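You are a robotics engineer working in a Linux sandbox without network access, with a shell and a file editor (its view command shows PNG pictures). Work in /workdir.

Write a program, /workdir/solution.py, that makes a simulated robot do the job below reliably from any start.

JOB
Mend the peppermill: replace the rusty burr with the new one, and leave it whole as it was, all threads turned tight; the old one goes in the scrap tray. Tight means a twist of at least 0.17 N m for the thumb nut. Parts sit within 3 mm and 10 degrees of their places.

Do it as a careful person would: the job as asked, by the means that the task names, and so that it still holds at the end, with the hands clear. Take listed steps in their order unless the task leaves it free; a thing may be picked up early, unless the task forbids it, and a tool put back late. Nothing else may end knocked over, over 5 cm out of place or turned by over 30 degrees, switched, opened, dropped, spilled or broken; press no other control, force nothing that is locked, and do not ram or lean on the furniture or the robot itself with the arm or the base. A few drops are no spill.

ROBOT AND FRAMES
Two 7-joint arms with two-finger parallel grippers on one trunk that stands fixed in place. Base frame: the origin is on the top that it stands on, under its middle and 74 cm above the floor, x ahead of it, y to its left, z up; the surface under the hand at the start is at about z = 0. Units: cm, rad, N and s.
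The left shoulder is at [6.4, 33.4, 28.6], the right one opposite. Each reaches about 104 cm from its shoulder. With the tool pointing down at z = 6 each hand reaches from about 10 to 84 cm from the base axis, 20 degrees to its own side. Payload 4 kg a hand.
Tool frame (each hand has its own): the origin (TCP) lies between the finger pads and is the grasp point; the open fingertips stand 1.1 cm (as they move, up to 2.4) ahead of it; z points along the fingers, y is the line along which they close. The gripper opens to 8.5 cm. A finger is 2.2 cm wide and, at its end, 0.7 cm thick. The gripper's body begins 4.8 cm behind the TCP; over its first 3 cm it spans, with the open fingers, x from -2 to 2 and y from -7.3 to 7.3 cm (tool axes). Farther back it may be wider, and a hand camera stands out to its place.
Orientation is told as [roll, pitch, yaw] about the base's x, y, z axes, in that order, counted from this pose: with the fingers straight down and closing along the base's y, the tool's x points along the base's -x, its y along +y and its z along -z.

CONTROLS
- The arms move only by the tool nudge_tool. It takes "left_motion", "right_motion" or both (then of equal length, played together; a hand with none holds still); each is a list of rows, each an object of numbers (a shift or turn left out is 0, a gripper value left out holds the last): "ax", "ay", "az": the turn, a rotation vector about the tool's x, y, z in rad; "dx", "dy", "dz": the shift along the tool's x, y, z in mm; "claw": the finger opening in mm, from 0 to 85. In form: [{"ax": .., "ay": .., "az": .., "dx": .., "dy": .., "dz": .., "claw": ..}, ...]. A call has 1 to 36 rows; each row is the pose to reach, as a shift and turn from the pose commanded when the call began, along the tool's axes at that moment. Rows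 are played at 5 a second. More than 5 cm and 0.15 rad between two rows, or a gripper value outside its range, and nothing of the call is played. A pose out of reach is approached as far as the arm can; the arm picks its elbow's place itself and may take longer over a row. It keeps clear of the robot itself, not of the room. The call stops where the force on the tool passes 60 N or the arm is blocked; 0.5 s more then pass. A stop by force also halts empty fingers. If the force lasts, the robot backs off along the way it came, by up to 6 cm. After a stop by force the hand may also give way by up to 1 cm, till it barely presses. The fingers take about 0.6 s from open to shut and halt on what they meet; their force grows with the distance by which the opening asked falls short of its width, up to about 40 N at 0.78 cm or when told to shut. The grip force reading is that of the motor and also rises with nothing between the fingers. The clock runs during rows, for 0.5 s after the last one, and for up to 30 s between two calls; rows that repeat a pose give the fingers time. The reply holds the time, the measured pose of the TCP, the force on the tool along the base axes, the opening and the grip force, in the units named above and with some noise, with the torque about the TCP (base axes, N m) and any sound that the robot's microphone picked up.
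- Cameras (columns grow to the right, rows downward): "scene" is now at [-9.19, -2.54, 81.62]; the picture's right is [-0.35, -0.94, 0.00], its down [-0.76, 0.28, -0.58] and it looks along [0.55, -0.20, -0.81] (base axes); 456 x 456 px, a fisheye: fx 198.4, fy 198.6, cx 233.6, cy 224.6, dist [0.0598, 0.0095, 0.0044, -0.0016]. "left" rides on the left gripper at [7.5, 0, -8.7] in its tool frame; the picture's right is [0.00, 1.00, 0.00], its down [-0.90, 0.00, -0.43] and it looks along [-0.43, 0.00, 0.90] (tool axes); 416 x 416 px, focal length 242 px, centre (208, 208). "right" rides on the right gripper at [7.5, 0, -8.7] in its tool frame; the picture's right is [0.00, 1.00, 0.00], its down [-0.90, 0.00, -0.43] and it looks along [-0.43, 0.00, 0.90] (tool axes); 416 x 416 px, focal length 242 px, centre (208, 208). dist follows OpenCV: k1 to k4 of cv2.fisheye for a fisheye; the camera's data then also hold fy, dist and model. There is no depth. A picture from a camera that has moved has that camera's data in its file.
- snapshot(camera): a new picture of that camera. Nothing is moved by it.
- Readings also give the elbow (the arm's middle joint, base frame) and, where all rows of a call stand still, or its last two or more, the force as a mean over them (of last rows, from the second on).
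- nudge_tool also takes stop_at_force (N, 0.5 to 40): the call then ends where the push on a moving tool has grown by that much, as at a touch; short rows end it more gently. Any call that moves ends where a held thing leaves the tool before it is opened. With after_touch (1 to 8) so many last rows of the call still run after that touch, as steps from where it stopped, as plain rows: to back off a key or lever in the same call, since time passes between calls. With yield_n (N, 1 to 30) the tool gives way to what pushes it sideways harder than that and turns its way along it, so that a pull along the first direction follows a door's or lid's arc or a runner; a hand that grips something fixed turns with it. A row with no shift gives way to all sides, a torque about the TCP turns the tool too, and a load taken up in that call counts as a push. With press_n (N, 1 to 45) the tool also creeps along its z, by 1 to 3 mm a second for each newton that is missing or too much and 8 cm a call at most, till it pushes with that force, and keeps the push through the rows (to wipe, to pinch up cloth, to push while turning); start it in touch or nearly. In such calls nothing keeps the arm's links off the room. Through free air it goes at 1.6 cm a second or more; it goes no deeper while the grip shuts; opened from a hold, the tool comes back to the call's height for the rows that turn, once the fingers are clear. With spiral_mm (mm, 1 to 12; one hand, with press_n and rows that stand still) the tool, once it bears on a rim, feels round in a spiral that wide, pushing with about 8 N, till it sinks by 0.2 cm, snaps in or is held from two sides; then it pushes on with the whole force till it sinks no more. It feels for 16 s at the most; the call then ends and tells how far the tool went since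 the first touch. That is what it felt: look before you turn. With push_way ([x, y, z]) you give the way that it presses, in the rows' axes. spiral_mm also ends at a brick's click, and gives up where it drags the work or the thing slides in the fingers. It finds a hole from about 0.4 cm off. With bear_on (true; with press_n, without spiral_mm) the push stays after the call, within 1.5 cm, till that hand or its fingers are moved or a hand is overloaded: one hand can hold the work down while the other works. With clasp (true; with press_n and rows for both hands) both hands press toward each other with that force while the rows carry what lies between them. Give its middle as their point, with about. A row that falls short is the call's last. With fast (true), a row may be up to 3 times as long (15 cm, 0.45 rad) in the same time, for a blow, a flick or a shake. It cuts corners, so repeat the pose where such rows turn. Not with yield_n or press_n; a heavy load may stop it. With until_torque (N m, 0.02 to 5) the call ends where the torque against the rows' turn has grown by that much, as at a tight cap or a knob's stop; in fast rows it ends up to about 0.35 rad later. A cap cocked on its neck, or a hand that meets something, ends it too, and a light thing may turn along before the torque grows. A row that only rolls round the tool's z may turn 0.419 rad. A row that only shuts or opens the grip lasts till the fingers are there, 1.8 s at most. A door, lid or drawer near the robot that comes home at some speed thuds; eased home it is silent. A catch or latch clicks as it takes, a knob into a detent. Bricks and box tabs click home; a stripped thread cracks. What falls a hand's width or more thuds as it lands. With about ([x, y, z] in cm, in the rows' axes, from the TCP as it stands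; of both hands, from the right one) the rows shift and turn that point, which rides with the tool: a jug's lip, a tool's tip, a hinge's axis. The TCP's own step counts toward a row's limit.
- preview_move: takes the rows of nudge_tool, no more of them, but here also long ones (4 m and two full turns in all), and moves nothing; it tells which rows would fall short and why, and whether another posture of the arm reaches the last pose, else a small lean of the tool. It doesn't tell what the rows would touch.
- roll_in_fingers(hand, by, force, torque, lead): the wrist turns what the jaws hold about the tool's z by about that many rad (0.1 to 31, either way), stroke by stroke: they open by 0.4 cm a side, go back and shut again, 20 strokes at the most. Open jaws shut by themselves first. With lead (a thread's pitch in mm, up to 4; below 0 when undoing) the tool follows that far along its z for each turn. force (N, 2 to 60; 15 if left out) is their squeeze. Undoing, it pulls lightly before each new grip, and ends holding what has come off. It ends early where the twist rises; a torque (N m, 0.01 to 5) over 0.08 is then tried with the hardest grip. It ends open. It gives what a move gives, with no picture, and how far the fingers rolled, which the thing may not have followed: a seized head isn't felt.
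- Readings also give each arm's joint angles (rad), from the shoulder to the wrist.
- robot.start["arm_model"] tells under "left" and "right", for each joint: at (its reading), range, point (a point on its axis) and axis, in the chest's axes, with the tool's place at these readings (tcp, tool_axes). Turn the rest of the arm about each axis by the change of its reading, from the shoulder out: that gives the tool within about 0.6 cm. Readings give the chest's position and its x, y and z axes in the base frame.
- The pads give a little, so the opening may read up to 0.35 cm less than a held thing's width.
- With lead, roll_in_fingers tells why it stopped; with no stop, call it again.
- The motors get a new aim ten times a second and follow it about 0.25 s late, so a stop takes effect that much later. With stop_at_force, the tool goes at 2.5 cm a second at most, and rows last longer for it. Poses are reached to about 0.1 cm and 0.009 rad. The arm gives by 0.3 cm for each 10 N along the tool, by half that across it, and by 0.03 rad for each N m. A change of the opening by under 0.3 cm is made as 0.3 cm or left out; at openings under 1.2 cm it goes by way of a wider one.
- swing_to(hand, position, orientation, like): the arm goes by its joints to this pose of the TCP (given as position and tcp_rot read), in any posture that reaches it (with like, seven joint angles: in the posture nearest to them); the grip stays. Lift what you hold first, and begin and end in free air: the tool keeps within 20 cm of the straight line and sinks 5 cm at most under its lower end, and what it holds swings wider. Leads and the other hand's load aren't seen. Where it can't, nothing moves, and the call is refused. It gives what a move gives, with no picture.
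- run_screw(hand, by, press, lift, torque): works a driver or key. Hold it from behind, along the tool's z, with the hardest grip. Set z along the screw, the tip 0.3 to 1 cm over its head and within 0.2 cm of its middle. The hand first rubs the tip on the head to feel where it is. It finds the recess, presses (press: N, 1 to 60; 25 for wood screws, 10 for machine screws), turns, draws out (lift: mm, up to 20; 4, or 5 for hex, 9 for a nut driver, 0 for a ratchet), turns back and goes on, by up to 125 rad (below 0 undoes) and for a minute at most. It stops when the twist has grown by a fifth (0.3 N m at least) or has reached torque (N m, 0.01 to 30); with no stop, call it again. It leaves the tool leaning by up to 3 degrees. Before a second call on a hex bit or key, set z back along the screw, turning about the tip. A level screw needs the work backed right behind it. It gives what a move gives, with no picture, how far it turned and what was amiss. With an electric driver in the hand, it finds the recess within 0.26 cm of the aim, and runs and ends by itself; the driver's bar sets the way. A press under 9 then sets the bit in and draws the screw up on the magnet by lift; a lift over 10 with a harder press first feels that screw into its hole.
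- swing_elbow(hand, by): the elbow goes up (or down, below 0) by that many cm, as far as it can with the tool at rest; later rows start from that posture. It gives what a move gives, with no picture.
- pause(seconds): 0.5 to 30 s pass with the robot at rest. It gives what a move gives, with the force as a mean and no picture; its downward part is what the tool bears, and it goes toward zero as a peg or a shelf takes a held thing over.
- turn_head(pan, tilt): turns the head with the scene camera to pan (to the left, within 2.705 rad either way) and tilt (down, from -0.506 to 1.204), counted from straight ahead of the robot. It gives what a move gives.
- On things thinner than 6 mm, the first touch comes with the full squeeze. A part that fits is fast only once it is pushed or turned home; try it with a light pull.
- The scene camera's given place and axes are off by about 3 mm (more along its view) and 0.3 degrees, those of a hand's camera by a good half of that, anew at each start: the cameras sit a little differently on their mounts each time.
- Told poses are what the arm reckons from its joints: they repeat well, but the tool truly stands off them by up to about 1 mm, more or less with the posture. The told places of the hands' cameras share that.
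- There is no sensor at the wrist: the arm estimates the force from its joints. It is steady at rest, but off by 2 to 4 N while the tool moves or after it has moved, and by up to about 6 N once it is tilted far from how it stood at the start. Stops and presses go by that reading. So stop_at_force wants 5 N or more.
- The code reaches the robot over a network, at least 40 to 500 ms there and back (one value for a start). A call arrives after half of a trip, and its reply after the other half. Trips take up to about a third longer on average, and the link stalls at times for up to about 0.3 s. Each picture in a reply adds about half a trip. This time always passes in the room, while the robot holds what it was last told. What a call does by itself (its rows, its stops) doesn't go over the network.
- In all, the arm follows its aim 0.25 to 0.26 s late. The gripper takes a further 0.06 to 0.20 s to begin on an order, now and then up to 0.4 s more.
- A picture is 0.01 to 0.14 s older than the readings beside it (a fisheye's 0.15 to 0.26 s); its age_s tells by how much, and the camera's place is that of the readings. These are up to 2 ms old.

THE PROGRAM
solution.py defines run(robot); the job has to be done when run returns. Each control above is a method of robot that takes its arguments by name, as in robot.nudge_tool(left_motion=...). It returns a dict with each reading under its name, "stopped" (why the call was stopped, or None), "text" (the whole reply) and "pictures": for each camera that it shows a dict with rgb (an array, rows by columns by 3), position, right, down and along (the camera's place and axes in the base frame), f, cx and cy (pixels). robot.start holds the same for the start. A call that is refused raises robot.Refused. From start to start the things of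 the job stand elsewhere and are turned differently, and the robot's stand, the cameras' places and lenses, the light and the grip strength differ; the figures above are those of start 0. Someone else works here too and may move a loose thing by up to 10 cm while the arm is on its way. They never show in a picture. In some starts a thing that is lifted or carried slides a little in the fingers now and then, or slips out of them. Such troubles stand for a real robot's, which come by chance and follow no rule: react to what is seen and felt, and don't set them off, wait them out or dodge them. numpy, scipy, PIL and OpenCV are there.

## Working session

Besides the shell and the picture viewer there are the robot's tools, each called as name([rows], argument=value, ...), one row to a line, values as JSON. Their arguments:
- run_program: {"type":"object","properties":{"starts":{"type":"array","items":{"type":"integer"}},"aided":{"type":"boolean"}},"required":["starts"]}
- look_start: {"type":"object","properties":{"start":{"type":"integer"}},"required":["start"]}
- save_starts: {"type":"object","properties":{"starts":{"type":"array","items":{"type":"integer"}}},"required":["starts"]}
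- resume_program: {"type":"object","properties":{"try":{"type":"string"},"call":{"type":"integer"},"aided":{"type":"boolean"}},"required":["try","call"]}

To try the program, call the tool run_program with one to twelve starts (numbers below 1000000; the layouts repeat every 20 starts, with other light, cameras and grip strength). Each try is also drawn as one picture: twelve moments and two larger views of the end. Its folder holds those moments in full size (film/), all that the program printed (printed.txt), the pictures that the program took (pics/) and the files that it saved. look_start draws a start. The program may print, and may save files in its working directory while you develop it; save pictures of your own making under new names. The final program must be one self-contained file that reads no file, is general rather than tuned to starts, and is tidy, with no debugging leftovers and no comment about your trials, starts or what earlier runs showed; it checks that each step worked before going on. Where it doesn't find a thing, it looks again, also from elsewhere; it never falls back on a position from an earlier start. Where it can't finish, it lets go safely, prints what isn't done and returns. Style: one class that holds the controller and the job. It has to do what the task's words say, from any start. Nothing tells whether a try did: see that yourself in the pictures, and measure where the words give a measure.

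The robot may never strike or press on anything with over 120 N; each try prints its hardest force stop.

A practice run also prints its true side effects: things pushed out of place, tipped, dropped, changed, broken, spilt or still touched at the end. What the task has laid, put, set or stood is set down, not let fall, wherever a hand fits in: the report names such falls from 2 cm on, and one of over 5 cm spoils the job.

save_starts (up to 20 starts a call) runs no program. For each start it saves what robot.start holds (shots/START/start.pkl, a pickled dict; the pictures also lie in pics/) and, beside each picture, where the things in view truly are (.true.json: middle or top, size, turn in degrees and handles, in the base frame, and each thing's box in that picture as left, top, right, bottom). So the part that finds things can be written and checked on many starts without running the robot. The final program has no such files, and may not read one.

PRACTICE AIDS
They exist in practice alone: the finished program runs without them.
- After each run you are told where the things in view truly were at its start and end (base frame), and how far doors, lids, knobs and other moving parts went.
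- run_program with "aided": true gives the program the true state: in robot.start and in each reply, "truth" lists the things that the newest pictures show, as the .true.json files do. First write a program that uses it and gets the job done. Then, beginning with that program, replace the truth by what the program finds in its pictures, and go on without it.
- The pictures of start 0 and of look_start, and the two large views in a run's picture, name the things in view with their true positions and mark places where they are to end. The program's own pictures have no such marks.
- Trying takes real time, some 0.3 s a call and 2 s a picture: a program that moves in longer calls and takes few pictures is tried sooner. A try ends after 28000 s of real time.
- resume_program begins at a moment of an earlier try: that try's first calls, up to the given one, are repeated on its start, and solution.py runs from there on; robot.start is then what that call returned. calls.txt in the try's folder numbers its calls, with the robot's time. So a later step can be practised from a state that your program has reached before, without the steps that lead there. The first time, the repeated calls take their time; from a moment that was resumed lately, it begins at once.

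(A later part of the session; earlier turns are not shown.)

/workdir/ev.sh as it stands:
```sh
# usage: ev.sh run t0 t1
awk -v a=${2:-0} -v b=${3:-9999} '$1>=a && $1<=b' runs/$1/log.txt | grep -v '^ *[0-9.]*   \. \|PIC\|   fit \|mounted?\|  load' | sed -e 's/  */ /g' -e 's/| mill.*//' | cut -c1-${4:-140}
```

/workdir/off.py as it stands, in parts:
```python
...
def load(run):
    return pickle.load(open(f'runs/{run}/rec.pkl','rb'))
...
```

run_program(starts=[4007,707,717,718,727,738], aided=true)

```text
start 4007: the program ran to its end; ended at 636 s after 489 calls; force stops 0; side effects: none; picture: runs/066_start4007/film.png
truly, at the start (base frame, cm): new burr middle [12.7, -7.5, 1.4], turned 166.0 degrees; mill barrel middle [14.0, 5.0, 12.0], turned -90.0 degrees; domed cover middle [14.0, 5.0, 16.9], turned -90.0 degrees; mill crank middle [14.0, 1.3, 20.4], turned -90.0 degrees; thumb nut middle [14.0, 5.0, 20.8], turned -90.0 degrees; mill scrap top [5.6, -18.4, 0.4], turned 85.0 degrees; leaflet middle [39.1, -21.0, 13.3], turned 90.0 degrees; meat pide middle [57.5, -30.5, 2.1], turned 92.0 degrees; leaflet middle [35.6, 31.0, 13.3], turned -101.0 degrees; white pizza box right lid wing middle [60.4, -5.8, 0.2], turned to 0.0 degrees (shut 90.0, open 0.0); spinach pide middle [65.0, -30.5, 2.1], turned 88.0 degrees
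truly, at the end (base frame, cm): new burr middle [14.0, 5.1, 10.1], turned -158.0 degrees; mill barrel middle [14.0, 5.0, 12.0], turned -97.0 degrees; domed cover middle [14.0, 5.1, 16.9], turned -91.0 degrees; mill crank middle [14.0, 1.3, 20.3], turned -91.0 degrees; thumb nut middle [14.0, 5.0, 20.8], turned -88.0 degrees; rusty burr middle [5.4, -18.8, 1.8], turned -157.0 degrees; mill scrap top [5.6, -18.4, 0.4], turned 85.0 degrees; leaflet middle [35.6, 31.0, 13.3], turned -101.0 degrees; leaflet middle [39.1, -21.0, 13.3], turned 90.0 degrees
truly, parts that move: white pizza box right lid wing turns from 90 (shut) to 0 (open) degrees: 0 at the start, 0 to 0 on the way, 0 at the end; white pizza box right side turns from 90 (shut) to 0 (open) degrees: 0 at the start, 0 to 0 on the way, 0 at the end; white pizza box right front ear turns from 90 (shut) to 0 (open) degrees: -0 at the start, -0 to -0 on the way, -0 at the end; white pizza box right back ear turns from 90 (shut) to 0 (open) degrees: 0 at the start, 0 to 0 on the way, 0 at the end; white pizza box front wall turns from 90 (shut) to 0 (open) degrees: -0 at the start, -0 to -0 on the way, -0 at the end; white pizza box wall top turns from 90 (shut) to 0 (open) degrees: -0 at the start, -0 to -0 on the way, -0 at the end; white pizza box inner wall turns from 90 (shut) to 0 (open) degrees: 0 at the start, 0 to 0 on the way, 0 at the end
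The mill has its new burr and is tight again; the rusty burr is in the scrap tray.
real 811 cpu 20 []

start 707: the program ran to its end; ended at 858 s after 560 calls; force stops 0; side effects: none; picture: runs/066_start707/film.png
truly, at the start (base frame, cm): new burr middle [12.7, -7.5, 1.4], turned 166.0 degrees; mill barrel middle [14.0, 5.0, 12.0], turned -90.0 degrees; domed cover middle [14.0, 5.0, 16.9], turned -90.0 degrees; mill crank middle [14.0, 1.3, 20.4], turned -90.0 degrees; thumb nut middle [14.0, 5.0, 20.8], turned -90.0 degrees; mill scrap top [5.6, -18.4, 0.4], turned 85.0 degrees; leaflet middle [39.1, -21.0, 13.3], turned 90.0 degrees; leaflet middle [35.6, 31.0, 13.3], turned -101.0 degrees; pepper mill base middle [14.0, 5.0, 10.3], turned -90.0 degrees
truly, at the end (base frame, cm): new burr middle [14.0, 5.0, 10.1], turned -159.0 degrees; mill barrel middle [14.1, 5.0, 12.0], turned -97.0 degrees; domed cover middle [14.1, 5.0, 16.9], turned -89.0 degrees; mill crank middle [14.0, 1.3, 20.3], turned -91.0 degrees; thumb nut middle [14.1, 5.0, 20.8], turned -93.0 degrees; rusty burr middle [5.6, -18.7, 1.8], turned -157.0 degrees; mill scrap top [5.5, -18.4, 0.4], turned 85.0 degrees; leaflet middle [35.6, 31.0, 13.3], turned -101.0 degrees; leaflet middle [39.1, -21.0, 13.3], turned 90.0 degrees
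truly, parts that move: white pizza box right side turns from 90 (shut) to 0 (open) degrees: 0 at the start, 0 to 0 on the way, 0 at the end; white pizza box right front ear turns from 90 (shut) to 0 (open) degrees: -0 at the start, -0 to -0 on the way, -0 at the end; white pizza box front wall turns from 90 (shut) to 0 (open) degrees: -0 at the start, -0 to -0 on the way, -0 at the end; white pizza box wall top turns from 90 (shut) to 0 (open) degrees: -0 at the start, -0 to -0 on the way, -0 at the end; white pizza box inner wall turns from 90 (shut) to 0 (open) degrees: 0 at the start, 0 to 0 on the way, 0 at the end; white pizza box right lid wing turns from 90 (shut) to 0 (open) degrees: 0 at the start, 0 to 0 on the way, 0 at the end
The mill has its new burr and is tight again; the rusty burr is in the scrap tray.
real 999 cpu 28 ['search barrel', 'search barrel', 'search crank']

start 717: the program ran to its end; ended at 603 s after 320 calls; force stops 0; side effects: none; picture: runs/066_start717/film.png
truly, at the start (base frame, cm): new burr middle [2.8, 10.2, 1.4], turned -61.0 degrees; mill barrel middle [14.0, 5.0, 12.0], turned -90.0 degrees; domed cover middle [14.0, 5.0, 16.9], turned -90.0 degrees; mill crank middle [14.0, 1.3, 20.4], turned -90.0 degrees; thumb nut middle [14.0, 5.0, 20.8], turned -90.0 degrees; mill scrap top [10.4, -13.0, 0.4], turned -175.0 degrees; leaflet middle [39.1, -21.0, 13.3], turned 90.0 degrees; leaflet middle [41.2, 36.4, 13.3], turned -94.0 degrees
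truly, at the end (base frame, cm): new burr middle [14.0, 5.1, 10.1], turned -113.0 degrees; mill barrel middle [14.0, 5.1, 12.0], turned -90.0 degrees; domed cover middle [14.0, 5.1, 16.9], turned -92.0 degrees; mill crank middle [14.0, 1.4, 20.3], turned -91.0 degrees; thumb nut middle [14.0, 5.1, 20.8], turned -129.0 degrees; rusty burr middle [10.4, -12.9, 1.8], turned -67.0 degrees; mill scrap top [10.4, -13.0, 0.4], turned -175.0 degrees; leaflet middle [41.2, 36.4, 13.3], turned -94.0 degrees; leaflet middle [39.1, -21.0, 13.3], turned 90.0 degrees
truly, parts that move: white pizza box right front ear turns from 90 (shut) to 0 (open) degrees: -0 at the start, -0 to -0 on the way, -0 at the end; white pizza box right side turns from 90 (shut) to 0 (open) degrees: 0 at the start, 0 to 0 on the way, 0 at the end; white pizza box front wall turns from 90 (shut) to 0 (open) degrees: -0 at the start, -0 to -0 on the way, -0 at the end; white pizza box wall top turns from 90 (shut) to 0 (open) degrees: -0 at the start, -0 to -0 on the way, -0 at the end; white pizza box inner wall turns from 90 (shut) to 0 (open) degrees: 0 at the start, 0 to 0 on the way, 0 at the end; white pizza box right lid wing turns from 90 (shut) to 0 (open) degrees: 0 at the start, 0 to 0 on the way, 0 at the end; white pizza box right back ear turns from 90 (shut) to 0 (open) degrees: 0 at the start, 0 to 0 on the way, 0 at the end; white pizza box back wall turns from 90 (shut) to 0 (open) degrees: -0 at the start, -0 to -0 on the way, -0 at the end
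The mill has its new burr and is tight again; the rusty burr is in the scrap tray.
real 735 cpu 19 []

start 718: the program ran to its end; ended at 646 s after 349 calls; force stops 0; side effects: none; picture: runs/066_start718/film.png
truly, at the start (base frame, cm): new burr middle [2.5, -21.7, 1.4], turned -130.0 degrees; mill barrel middle [14.0, 5.0, 12.0], turned -90.0 degrees; domed cover middle [14.0, 5.0, 16.9], turned -90.0 degrees; mill crank middle [14.0, 1.3, 20.4], turned -90.0 degrees; thumb nut middle [14.0, 5.0, 20.8], turned -90.0 degrees; mill scrap top [19.8, -9.6, 0.4], turned -50.0 degrees; leaflet middle [39.1, -21.0, 13.3], turned 90.0 degrees; leaflet middle [37.1, 25.5, 13.3], turned -74.0 degrees; scrap tray middle [19.8, -9.6, 1.1], turned -50.0 degrees
truly, at the end (base frame, cm): new burr middle [14.0, 5.0, 10.1], turned 117.0 degrees; mill barrel middle [14.0, 5.1, 12.0], turned -90.0 degrees; domed cover middle [14.0, 5.1, 16.9], turned -90.0 degrees; mill crank middle [13.9, 1.3, 20.3], turned -92.0 degrees; thumb nut middle [14.0, 5.0, 20.8], turned -56.0 degrees; rusty burr middle [20.4, -9.3, 1.8], turned 180.0 degrees; mill scrap top [19.8, -9.6, 0.4], turned -50.0 degrees; leaflet middle [37.1, 25.5, 13.3], turned -74.0 degrees; leaflet middle [39.1, -21.0, 13.3], turned 90.0 degrees
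truly, parts that move: white pizza box right lid wing turns from 90 (shut) to 0 (open) degrees: 0 at the start, 0 to 0 on the way, 0 at the end; white pizza box right side turns from 90 (shut) to 0 (open) degrees: 0 at the start, 0 to 0 on the way, 0 at the end; white pizza box right front ear turns from 90 (shut) to 0 (open) degrees: -0 at the start, -0 to -0 on the way, -0 at the end; white pizza box right back ear turns from 90 (shut) to 0 (open) degrees: 0 at the start, 0 to 0 on the way, 0 at the end; white pizza box front wall turns from 90 (shut) to 0 (open) degrees: -0 at the start, -0 to -0 on the way, -0 at the end; white pizza box wall top turns from 90 (shut) to 0 (open) degrees: -0 at the start, -0 to -0 on the way, -0 at the end; white pizza box inner wall turns from 90 (shut) to 0 (open) degrees: 0 at the start, 0 to 0 on the way, 0 at the end
The mill has its new burr and is tight again; the rusty burr is in the scrap tray.
real 746 cpu 21 []

start 727: the program ran to its end; ended at 600 s after 319 calls; force stops 0; side effects: none; picture: runs/066_start727/film.png
truly, at the start (base frame, cm): new burr middle [12.7, -7.5, 1.4], turned 166.0 degrees; mill barrel middle [14.0, 5.0, 12.0], turned -90.0 degrees; domed cover middle [14.0, 5.0, 16.9], turned -90.0 degrees; mill crank middle [14.0, 1.3, 20.4], turned -90.0 degrees; thumb nut middle [14.0, 5.0, 20.8], turned -90.0 degrees; mill scrap top [5.6, -18.4, 0.4], turned 85.0 degrees; leaflet middle [39.1, -21.0, 13.3], turned 90.0 degrees; leaflet middle [35.6, 31.0, 13.3], turned -101.0 degrees; pepper mill base middle [14.0, 5.0, 10.3], turned -90.0 degrees
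truly, at the end (base frame, cm): new burr middle [14.0, 5.1, 10.1], turned -159.0 degrees; mill barrel middle [14.0, 5.1, 12.0], turned -91.0 degrees; domed cover middle [14.0, 5.1, 16.9], turned -95.0 degrees; mill crank middle [13.9, 1.4, 20.3], turned -92.0 degrees; thumb nut middle [14.0, 5.1, 20.8], turned -169.0 degrees; rusty burr middle [6.8, -17.7, 1.8], turned 180.0 degrees; mill scrap top [5.6, -18.4, 0.4], turned 85.0 degrees; leaflet middle [35.6, 31.0, 13.3], turned -101.0 degrees; leaflet middle [39.1, -21.0, 13.3], turned 90.0 degrees
truly, parts that move: white pizza box right lid wing turns from 90 (shut) to 0 (open) degrees: 0 at the start, 0 to 0 on the way, 0 at the end; white pizza box right side turns from 90 (shut) to 0 (open) degrees: 0 at the start, 0 to 0 on the way, 0 at the end; white pizza box right front ear turns from 90 (shut) to 0 (open) degrees: -0 at the start, -0 to -0 on the way, -0 at the end; white pizza box right back ear turns from 90 (shut) to 0 (open) degrees: 0 at the start, 0 to 0 on the way, 0 at the end; white pizza box front wall turns from 90 (shut) to 0 (open) degrees: -0 at the start, -0 to -0 on the way, -0 at the end; white pizza box wall top turns from 90 (shut) to 0 (open) degrees: -0 at the start, -0 to -0 on the way, -0 at the end; white pizza box inner wall turns from 90 (shut) to 0 (open) degrees: 0 at the start, 0 to 0 on the way, 0 at the end
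The mill has its new burr and is tight again; the rusty burr is in the scrap tray.
real 722 cpu 18 []

start 738: the program ran to its end; ended at 630 s after 343 calls; force stops 0; side effects: none; picture: runs/066_start738/film.png
truly, at the start (base frame, cm): new burr middle [2.5, -21.7, 1.4], turned -130.0 degrees; mill barrel middle [14.0, 5.0, 12.0], turned -90.0 degrees; domed cover middle [14.0, 5.0, 16.9], turned -90.0 degrees; mill crank middle [14.0, 1.3, 20.4], turned -90.0 degrees; thumb nut middle [14.0, 5.0, 20.8], turned -90.0 degrees; mill scrap top [19.8, -9.6, 0.4], turned -50.0 degrees; leaflet middle [37.2, 25.5, 13.3], turned -74.0 degrees; leaflet middle [39.1, -21.0, 13.3], turned 90.0 degrees; pepper mill base middle [14.0, 5.0, 10.3], turned -90.0 degrees; scrap tray middle [19.8, -9.6, 1.1], turned -50.0 degrees
truly, at the end (base frame, cm): new burr middle [14.0, 5.1, 10.1], turned -62.0 degrees; mill barrel middle [14.0, 5.1, 12.0], turned -89.0 degrees; domed cover middle [13.9, 5.1, 16.9], turned -90.0 degrees; mill crank middle [14.0, 1.4, 20.3], turned -91.0 degrees; thumb nut middle [14.0, 5.1, 20.8], turned -83.0 degrees; rusty burr middle [20.5, -9.5, 1.8], turned -180.0 degrees; mill scrap top [19.8, -9.6, 0.4], turned -50.0 degrees; leaflet middle [37.2, 25.5, 13.3], turned -74.0 degrees; leaflet middle [39.1, -21.0, 13.3], turned 90.0 degrees
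truly, parts that move: white pizza box right back ear turns from 90 (shut) to 0 (open) degrees: 0 at the start, 0 to 0 on the way, 0 at the end; white pizza box front wall turns from 90 (shut) to 0 (open) degrees: -0 at the start, -0 to -0 on the way, -0 at the end; white pizza box wall top turns from 90 (shut) to 0 (open) degrees: -0 at the start, -0 to -0 on the way, -0 at the end; white pizza box inner wall turns from 90 (shut) to 0 (open) degrees: 0 at the start, 0 to 0 on the way, 0 at the end; white pizza box right front ear turns from 90 (shut) to 0 (open) degrees: -0 at the start, -0 to -0 on the way, -0 at the end; white pizza box right side turns from 90 (shut) to 0 (open) degrees: 0 at the start, 0 to 0 on the way, 0 at the end; white pizza box right lid wing turns from 90 (shut) to 0 (open) degrees: 0 at the start, 0 to 0 on the way, 0 at the end
The mill has its new burr and is tight again; the rusty burr is in the scrap tray.
real 724 cpu 20 []
```

```bash
cd /workdir; for r in 066_start4007 066_start707; do echo == $r; grep -v '^ *[0-9.]*   \. \|PIC\|   fit \|mounted?\|  load\|preview' runs/$r/log.txt | sed -e 's/  */ /g' -e 's/| mill.*//' | cut -c1-120 | awk '{if($2=="refused"){n++; last=$0; next} if(n){print last, "x" n; n=0} print}' | grep -v "drift\|OVER" | head -70; done; python3 - <<'EOF'
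import pickle
for run in ('066_start4007','066_start707'):
    last=None; out=[]
    for r in pickle.load(open(f'/workdir/runs/{run}/rec.pkl','rb')):
        for t in r['truth']:
            if t['name']=='mill barrel' and t['yaw']!=last:
                last=t['yaw']; out.append((round(r['t']),r['tag'],t['yaw'],[round(x) for x in t['centre']]))
    print(out)
EOF
```

```text
== 066_start4007
 37.9 CAL [13.85 4.99 -0.07 0.04 -0.07] [269.8 270.4 270. 270.7] 0.08
 37.9 FOUND mill [13.85 4.99 0. 4.72] err [-0.15 -0.01 0. 0.21] tilt 0
 37.9 FOUND tray [ 5.38 -18.69 0. 4.64] err [-0.22 -0.29 0. 0.69] tilt 0
 37.9 FOUND new burr [12.58 -7.53 0. 4.72] err [-0.12 -0.03 0. 0. ] tilt 0
 37.9 TRANSFER nut table
 37.9 refused [ 0.4 15.6 6.8 7.1 0. ] x4
 47.3 SPOT nut True [13.87 5.04 19.7 4.72] err [-0.13 0.04 0. 0. ] tilt 0 
 187.3 refused [ 0.6 15.5 6.8 6.3 0. ] x5
 198.3 SPOT nut True [ 0.45 15.76 0. 4.88] err [-0.15 0.06 0. -0. ] tilt 0 
 198.3 TRANSFER crank table
 198.3 refused [-5.6 21.6 6.5 6.3 0. ] x3
 203.5 SPOT crank True [13.89 5.04 18.5 4.71] err [-0.11 -0.04 0. -0.03] tilt 5 
 210.5 refused [-5.7 21.6 6.5 6.3 0. ] x3
 223.8 SPOT crank True [ 9.83 18.15 0. 6.29] err [-0.15 0.05 0. 0.13] tilt 0 
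 223.8 TRANSFER cover table
 223.8 refused [-4.4 25.2 6.5 7.1 0. ] x36
 231.9 SPOT cover True [13.88 5.01 15.4 4.73] err [-0.12 0.01 0. 0. ] tilt 0 
 240.1 refused [-4.5 25.2 6.5 7.1 0. ] x36
 255.3 SPOT cover True [21.9 -9.47 0. 5.52] err [-0.1 0.03 0. 0. ] tilt 0 
 255.3 TRANSFER barrel table
 255.3 refused [-5.6 10.8 12.4 5.5 0. ] x40
 262.9 SPOT barrel True [13.83 5.04 8. 4.71] err [-0.17 0.04 0. -0. ] tilt 0 
 272.8 refused [-5.7 10.9 12.4 5.5 0. ] x40
 289.7 SPOT barrel True [-0.77 22.9 0. 5.48] err [-0.17 0.1 0. 0. ] tilt 0 
 289.7 TRANSFER old burr tray
 293.9 SPOT old burr True [13.89 4.98 8.7 4.7 ] err [-0.11 -0.02 0. -0. ] tilt 0 
 321.3 SPOT old burr True [ 5.24 -18.82 0.4 3.53] err [-0.16 -0.02 0. -0. ] tilt 0 
 321.3 TRANSFER new burr mill
 324.2 SPOT new burr True [12.62 -7.59 0. 4.72] err [-0.08 -0.09 0. 0. ] tilt 0 
 340.8 MOUNT new burr 10.19
 352.2 MOUNT new burr 0.02
 356.9 SPOT new burr True [13.87 5. 8.7 4.7 ] err [-0.13 -0.1 0. 0. ] tilt 0 
 356.9 TRANSFER barrel mill
 361.8 SPOT barrel True [-0.77 22.85 0. 5.48] err [-0.17 0.05 0. 0. ] tilt 0 
 379.8 MOUNT barrel 0.06
 384.1 SPOT barrel True [13.84 5.05 8. 4.71] err [-0.16 0.05 0. 0. ] tilt 0 
 384.1 TRANSFER cover mill
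 387.6 SPOT cover True [21.95 -9.51 0. 5.52] err [-0.05 -0.01 0. 0. ] tilt 0 
 403.0 MOUNT cover 0.99
 413.5 MOUNT cover -0.01
 417.6 SPOT cover True [13.84 5. 15.4 4.71] err [-0.16 -0. 0. 0. ] tilt 0 
 417.6 TRANSFER crank mill
 421.7 SPOT crank True [ 9.85 18.16 0. 6.29] err [-0.13 0.06 0. 0.13] tilt 0 
 436.1 MOUNT crank 2.07
 442.4 MOUNT crank 0.02
 446.3 SPOT crank True [13.86 5. 18.5 4.72] err [-0.14 -0.08 0. 0.42] tilt 5 
 446.3 TRANSFER nut mill
 451.0 SPOT nut True [ 0.51 15.74 0. 4.88] err [-0.09 0.04 0. -0. ] tilt 0 
 464.1 MOUNT nut 0.04
 630.7 SPOT nut True [13.89 5.04 19.7 4.7 ] err [-0.11 0.04 0. -0. ] tilt 0 
 630.7 SPOT crank True [13.92 5.04 18.5 4.7 ] err [-0.14 0.02 0. 0.25] tilt 0 
== 066_start707
 44.4 CAL [14. 4.87 0.08 0.01 -0.39] [269.9 270. 270. 270.2] 0.12
 44.4 FOUND mill [14. 4.87 0. 4.71] err [-0. -0.13 0. 0.03] tilt 0
 44.4 FOUND tray [ 5.49 -18.73 0. 4.62] err [-0.11 -0.33 0. -0.01] tilt 0
 44.4 FOUND new burr [12.71 -7.61 0. 4.71] err [ 0.01 -0.11 0. 0. ] tilt 0
 44.4 TRANSFER nut table
 44.4 refused [-3.2 15.6 6.8 7.1 0. ] x3
 55.3 SPOT nut True [13.98 4.89 19.7 4.72] err [-0.02 -0.11 0. 0. ] tilt 0 
 206.2 refused [ 0.4 15.7 6.8 6.3 0. ] x4
 219.6 SPOT nut True [ 0.29 15.55 0. 4.88] err [-0.01 -0.15 0. -0. ] tilt 0 
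 219.6 TRANSFER crank table
 225.4 SPOT crank True [13.97 4.89 18.5 4.71] err [-0.03 -0.19 0. -0.08] tilt 5 
 249.2 SPOT crank True [ 9.89 17.91 0. 7.08] err [ 0.03 -0.16 0. 0.69] tilt 0 
 249.2 TRANSFER cover table
 249.2 refused [-4.4 26.4 6.5 7.1 0. ] x35
 265.9 SPOT cover True [13.98 4.89 15.4 4.71] err [-0.02 -0.11 0. -0. ] tilt 0 
 276.3 refused [-4.3 26.5 6.5 6.3 0. ] x34
 301.6 SPOT cover True [-0.81 22.82 0. 5.11] err [-0.01 -0.08 0. -0. ] tilt 0 
 301.6 TRANSFER barrel table
 301.6 refused [-5.6 10.8 12.4 5.5 0. ] x16
 310.8 SPOT barrel True [13.97 4.87 8. 4.7 ] err [-0.03 -0.13 0. -0. ] tilt 0 
 320.3 LOST barrel
 320.3 SEARCH barrel
 326.5 SEARCHED barrel [13.98 4.87 8. 4.73] err [-0.02 -0.13 0. 0. ] tilt 0
 326.5 refused [-5.6 10.8 12.4 5.5 0. ] x16
 334.2 SPOT barrel True [13.98 4.9 8. 4.71] err [-0.02 -0.1 0. 0. ] tilt 0 
 345.3 refused [-5.5 10.8 12.4 5.5 0. ] x16
 364.5 SPOT barrel True [2.88 9.4 0. 2.73] err [-0.02 -0.1 0. 0. ] tilt 0 
 364.5 TRANSFER old burr tray
 368.9 SPOT old burr True [14. 4.85 8.7 4.7 ] err [ 0. -0.15 0. -0. ] tilt 0 
 399.3 SPOT old burr True [ 5.59 -18.86 0.4 3.52] err [-0.01 -0.16 0. -0. ] tilt 0 
 399.3 TRANSFER new burr mill
 403.4 SPOT new burr True [12.71 -7.69 0. 4.71] err [ 0.01 -0.19 0. 0. ] tilt 0 
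 428.1 MOUNT new burr -0.02
 433.4 SPOT new burr True [13.98 4.87 8.7 4.71] err [ 0.08 -0.13 0. 0. ] tilt 0 
 433.4 TRANSFER barrel mill
 438.7 SPOT barrel False [2.88 9.4 0. 2.73] err [ 5.48 -1.6 0. 0. ] tilt 0 
 438.7 SEARCH barrel
 450.9 SEARCHED barrel [-5.52 11.72 0. 2.73] err [-0.02 -0.18 0. 0. ] tilt 0
 450.9 refused [-5.5 11.7 14.5 6.7 0. ] x44
 486.1 CAL [14.02 4.99 -0.13 0.01 0.3 ] [270.3 270.1 270.3 270.2] 0.17
 492.6 SPOT barrel True [-5.48 11.86 0. 2.73] err [ 0.02 -0.04 0. 0. ] tilt 0 
 514.8 MOUNT barrel 0.0
 519.5 SPOT barrel True [14.06 4.93 8. 4.73] err [ 0.06 -0.07 0. 0. ] tilt 0 
 519.5 TRANSFER cover mill
 525.8 refused [-0.8 22.8 9.5 7.1 0. ] x1
 539.1 SPOT cover True [-0.79 22.86 0. 5.11] err [ 0.01 -0.04 0. -0. ] tilt 0 
 555.5 MOUNT cover 4.0
 579.0 MOUNT cover -0.03
 583.6 SPOT cover True [14.06 4.93 15.4 4.7 ] err [-0.04 -0.07 0. -0. ] tilt 0 
 583.6 TRANSFER crank mill
 589.2 SPOT crank True [ 9.85 18. 0. 7.07] err [-0.02 -0.07 0. 0.13] tilt 0 
 597.9 LOST crank
 597.9 SEARCH crank
 611.0 SEARCHED crank [ 9.63 17.62 0. 0.83] err [ 0.07 -0.16 0. 0.74] tilt 0
 624.0 SPOT crank True [ 9.61 17.7 0. 0.83] err [ 0.04 -0.08 0. 0.53] tilt 0 
 645.3 MOUNT crank -0.04
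 649.8 SPOT crank True [14.04 4.83 18.5 -1.56] err [-0.06 -0.25 0. 0.39] tilt 5 
 649.8 TRANSFER nut mill
 655.7 SPOT nut True [ 0.33 15.55 0. 4.88] err [ 0.03 -0.15 0. -0. ] tilt 0 
 671.9 MOUNT nut 0.01
 850.6 SPOT nut True [14.01 4.92 19.7 4.7 ] err [-0.09 -0.08 0. 0. ] tilt 0 
 850.6 SPOT crank True [14.01 4.9 18.5 -1.58] err [-0.06 -0.12 0. 0.5 ] tilt 0 
[(0, 'start', -90.0, [14, 5, 12]), (281, 'over table barrel', -48.0, [-1, 23, 8]), (372, 'over mill barrel', -97.0, [14, 5, 27])]
[(0, 'start', -90.0, [14, 5, 12]), (326, 'search barrel', -94.0, [14, 5, 12]), (356, 'over table barrel', 150.0, [3, 10, 8]), (439, 'spot barrel', 149.0, [-3, 11, 4]), (506, 'over mill barrel', -97.0, [14, 5, 27])]
```

```bash
cd /workdir && python3 final.py && awk 'length>120' solution.py | wc -l && cp solution.py final_v6.py && cp core.py core_v6.py
```

```text
1400 lines
0
```

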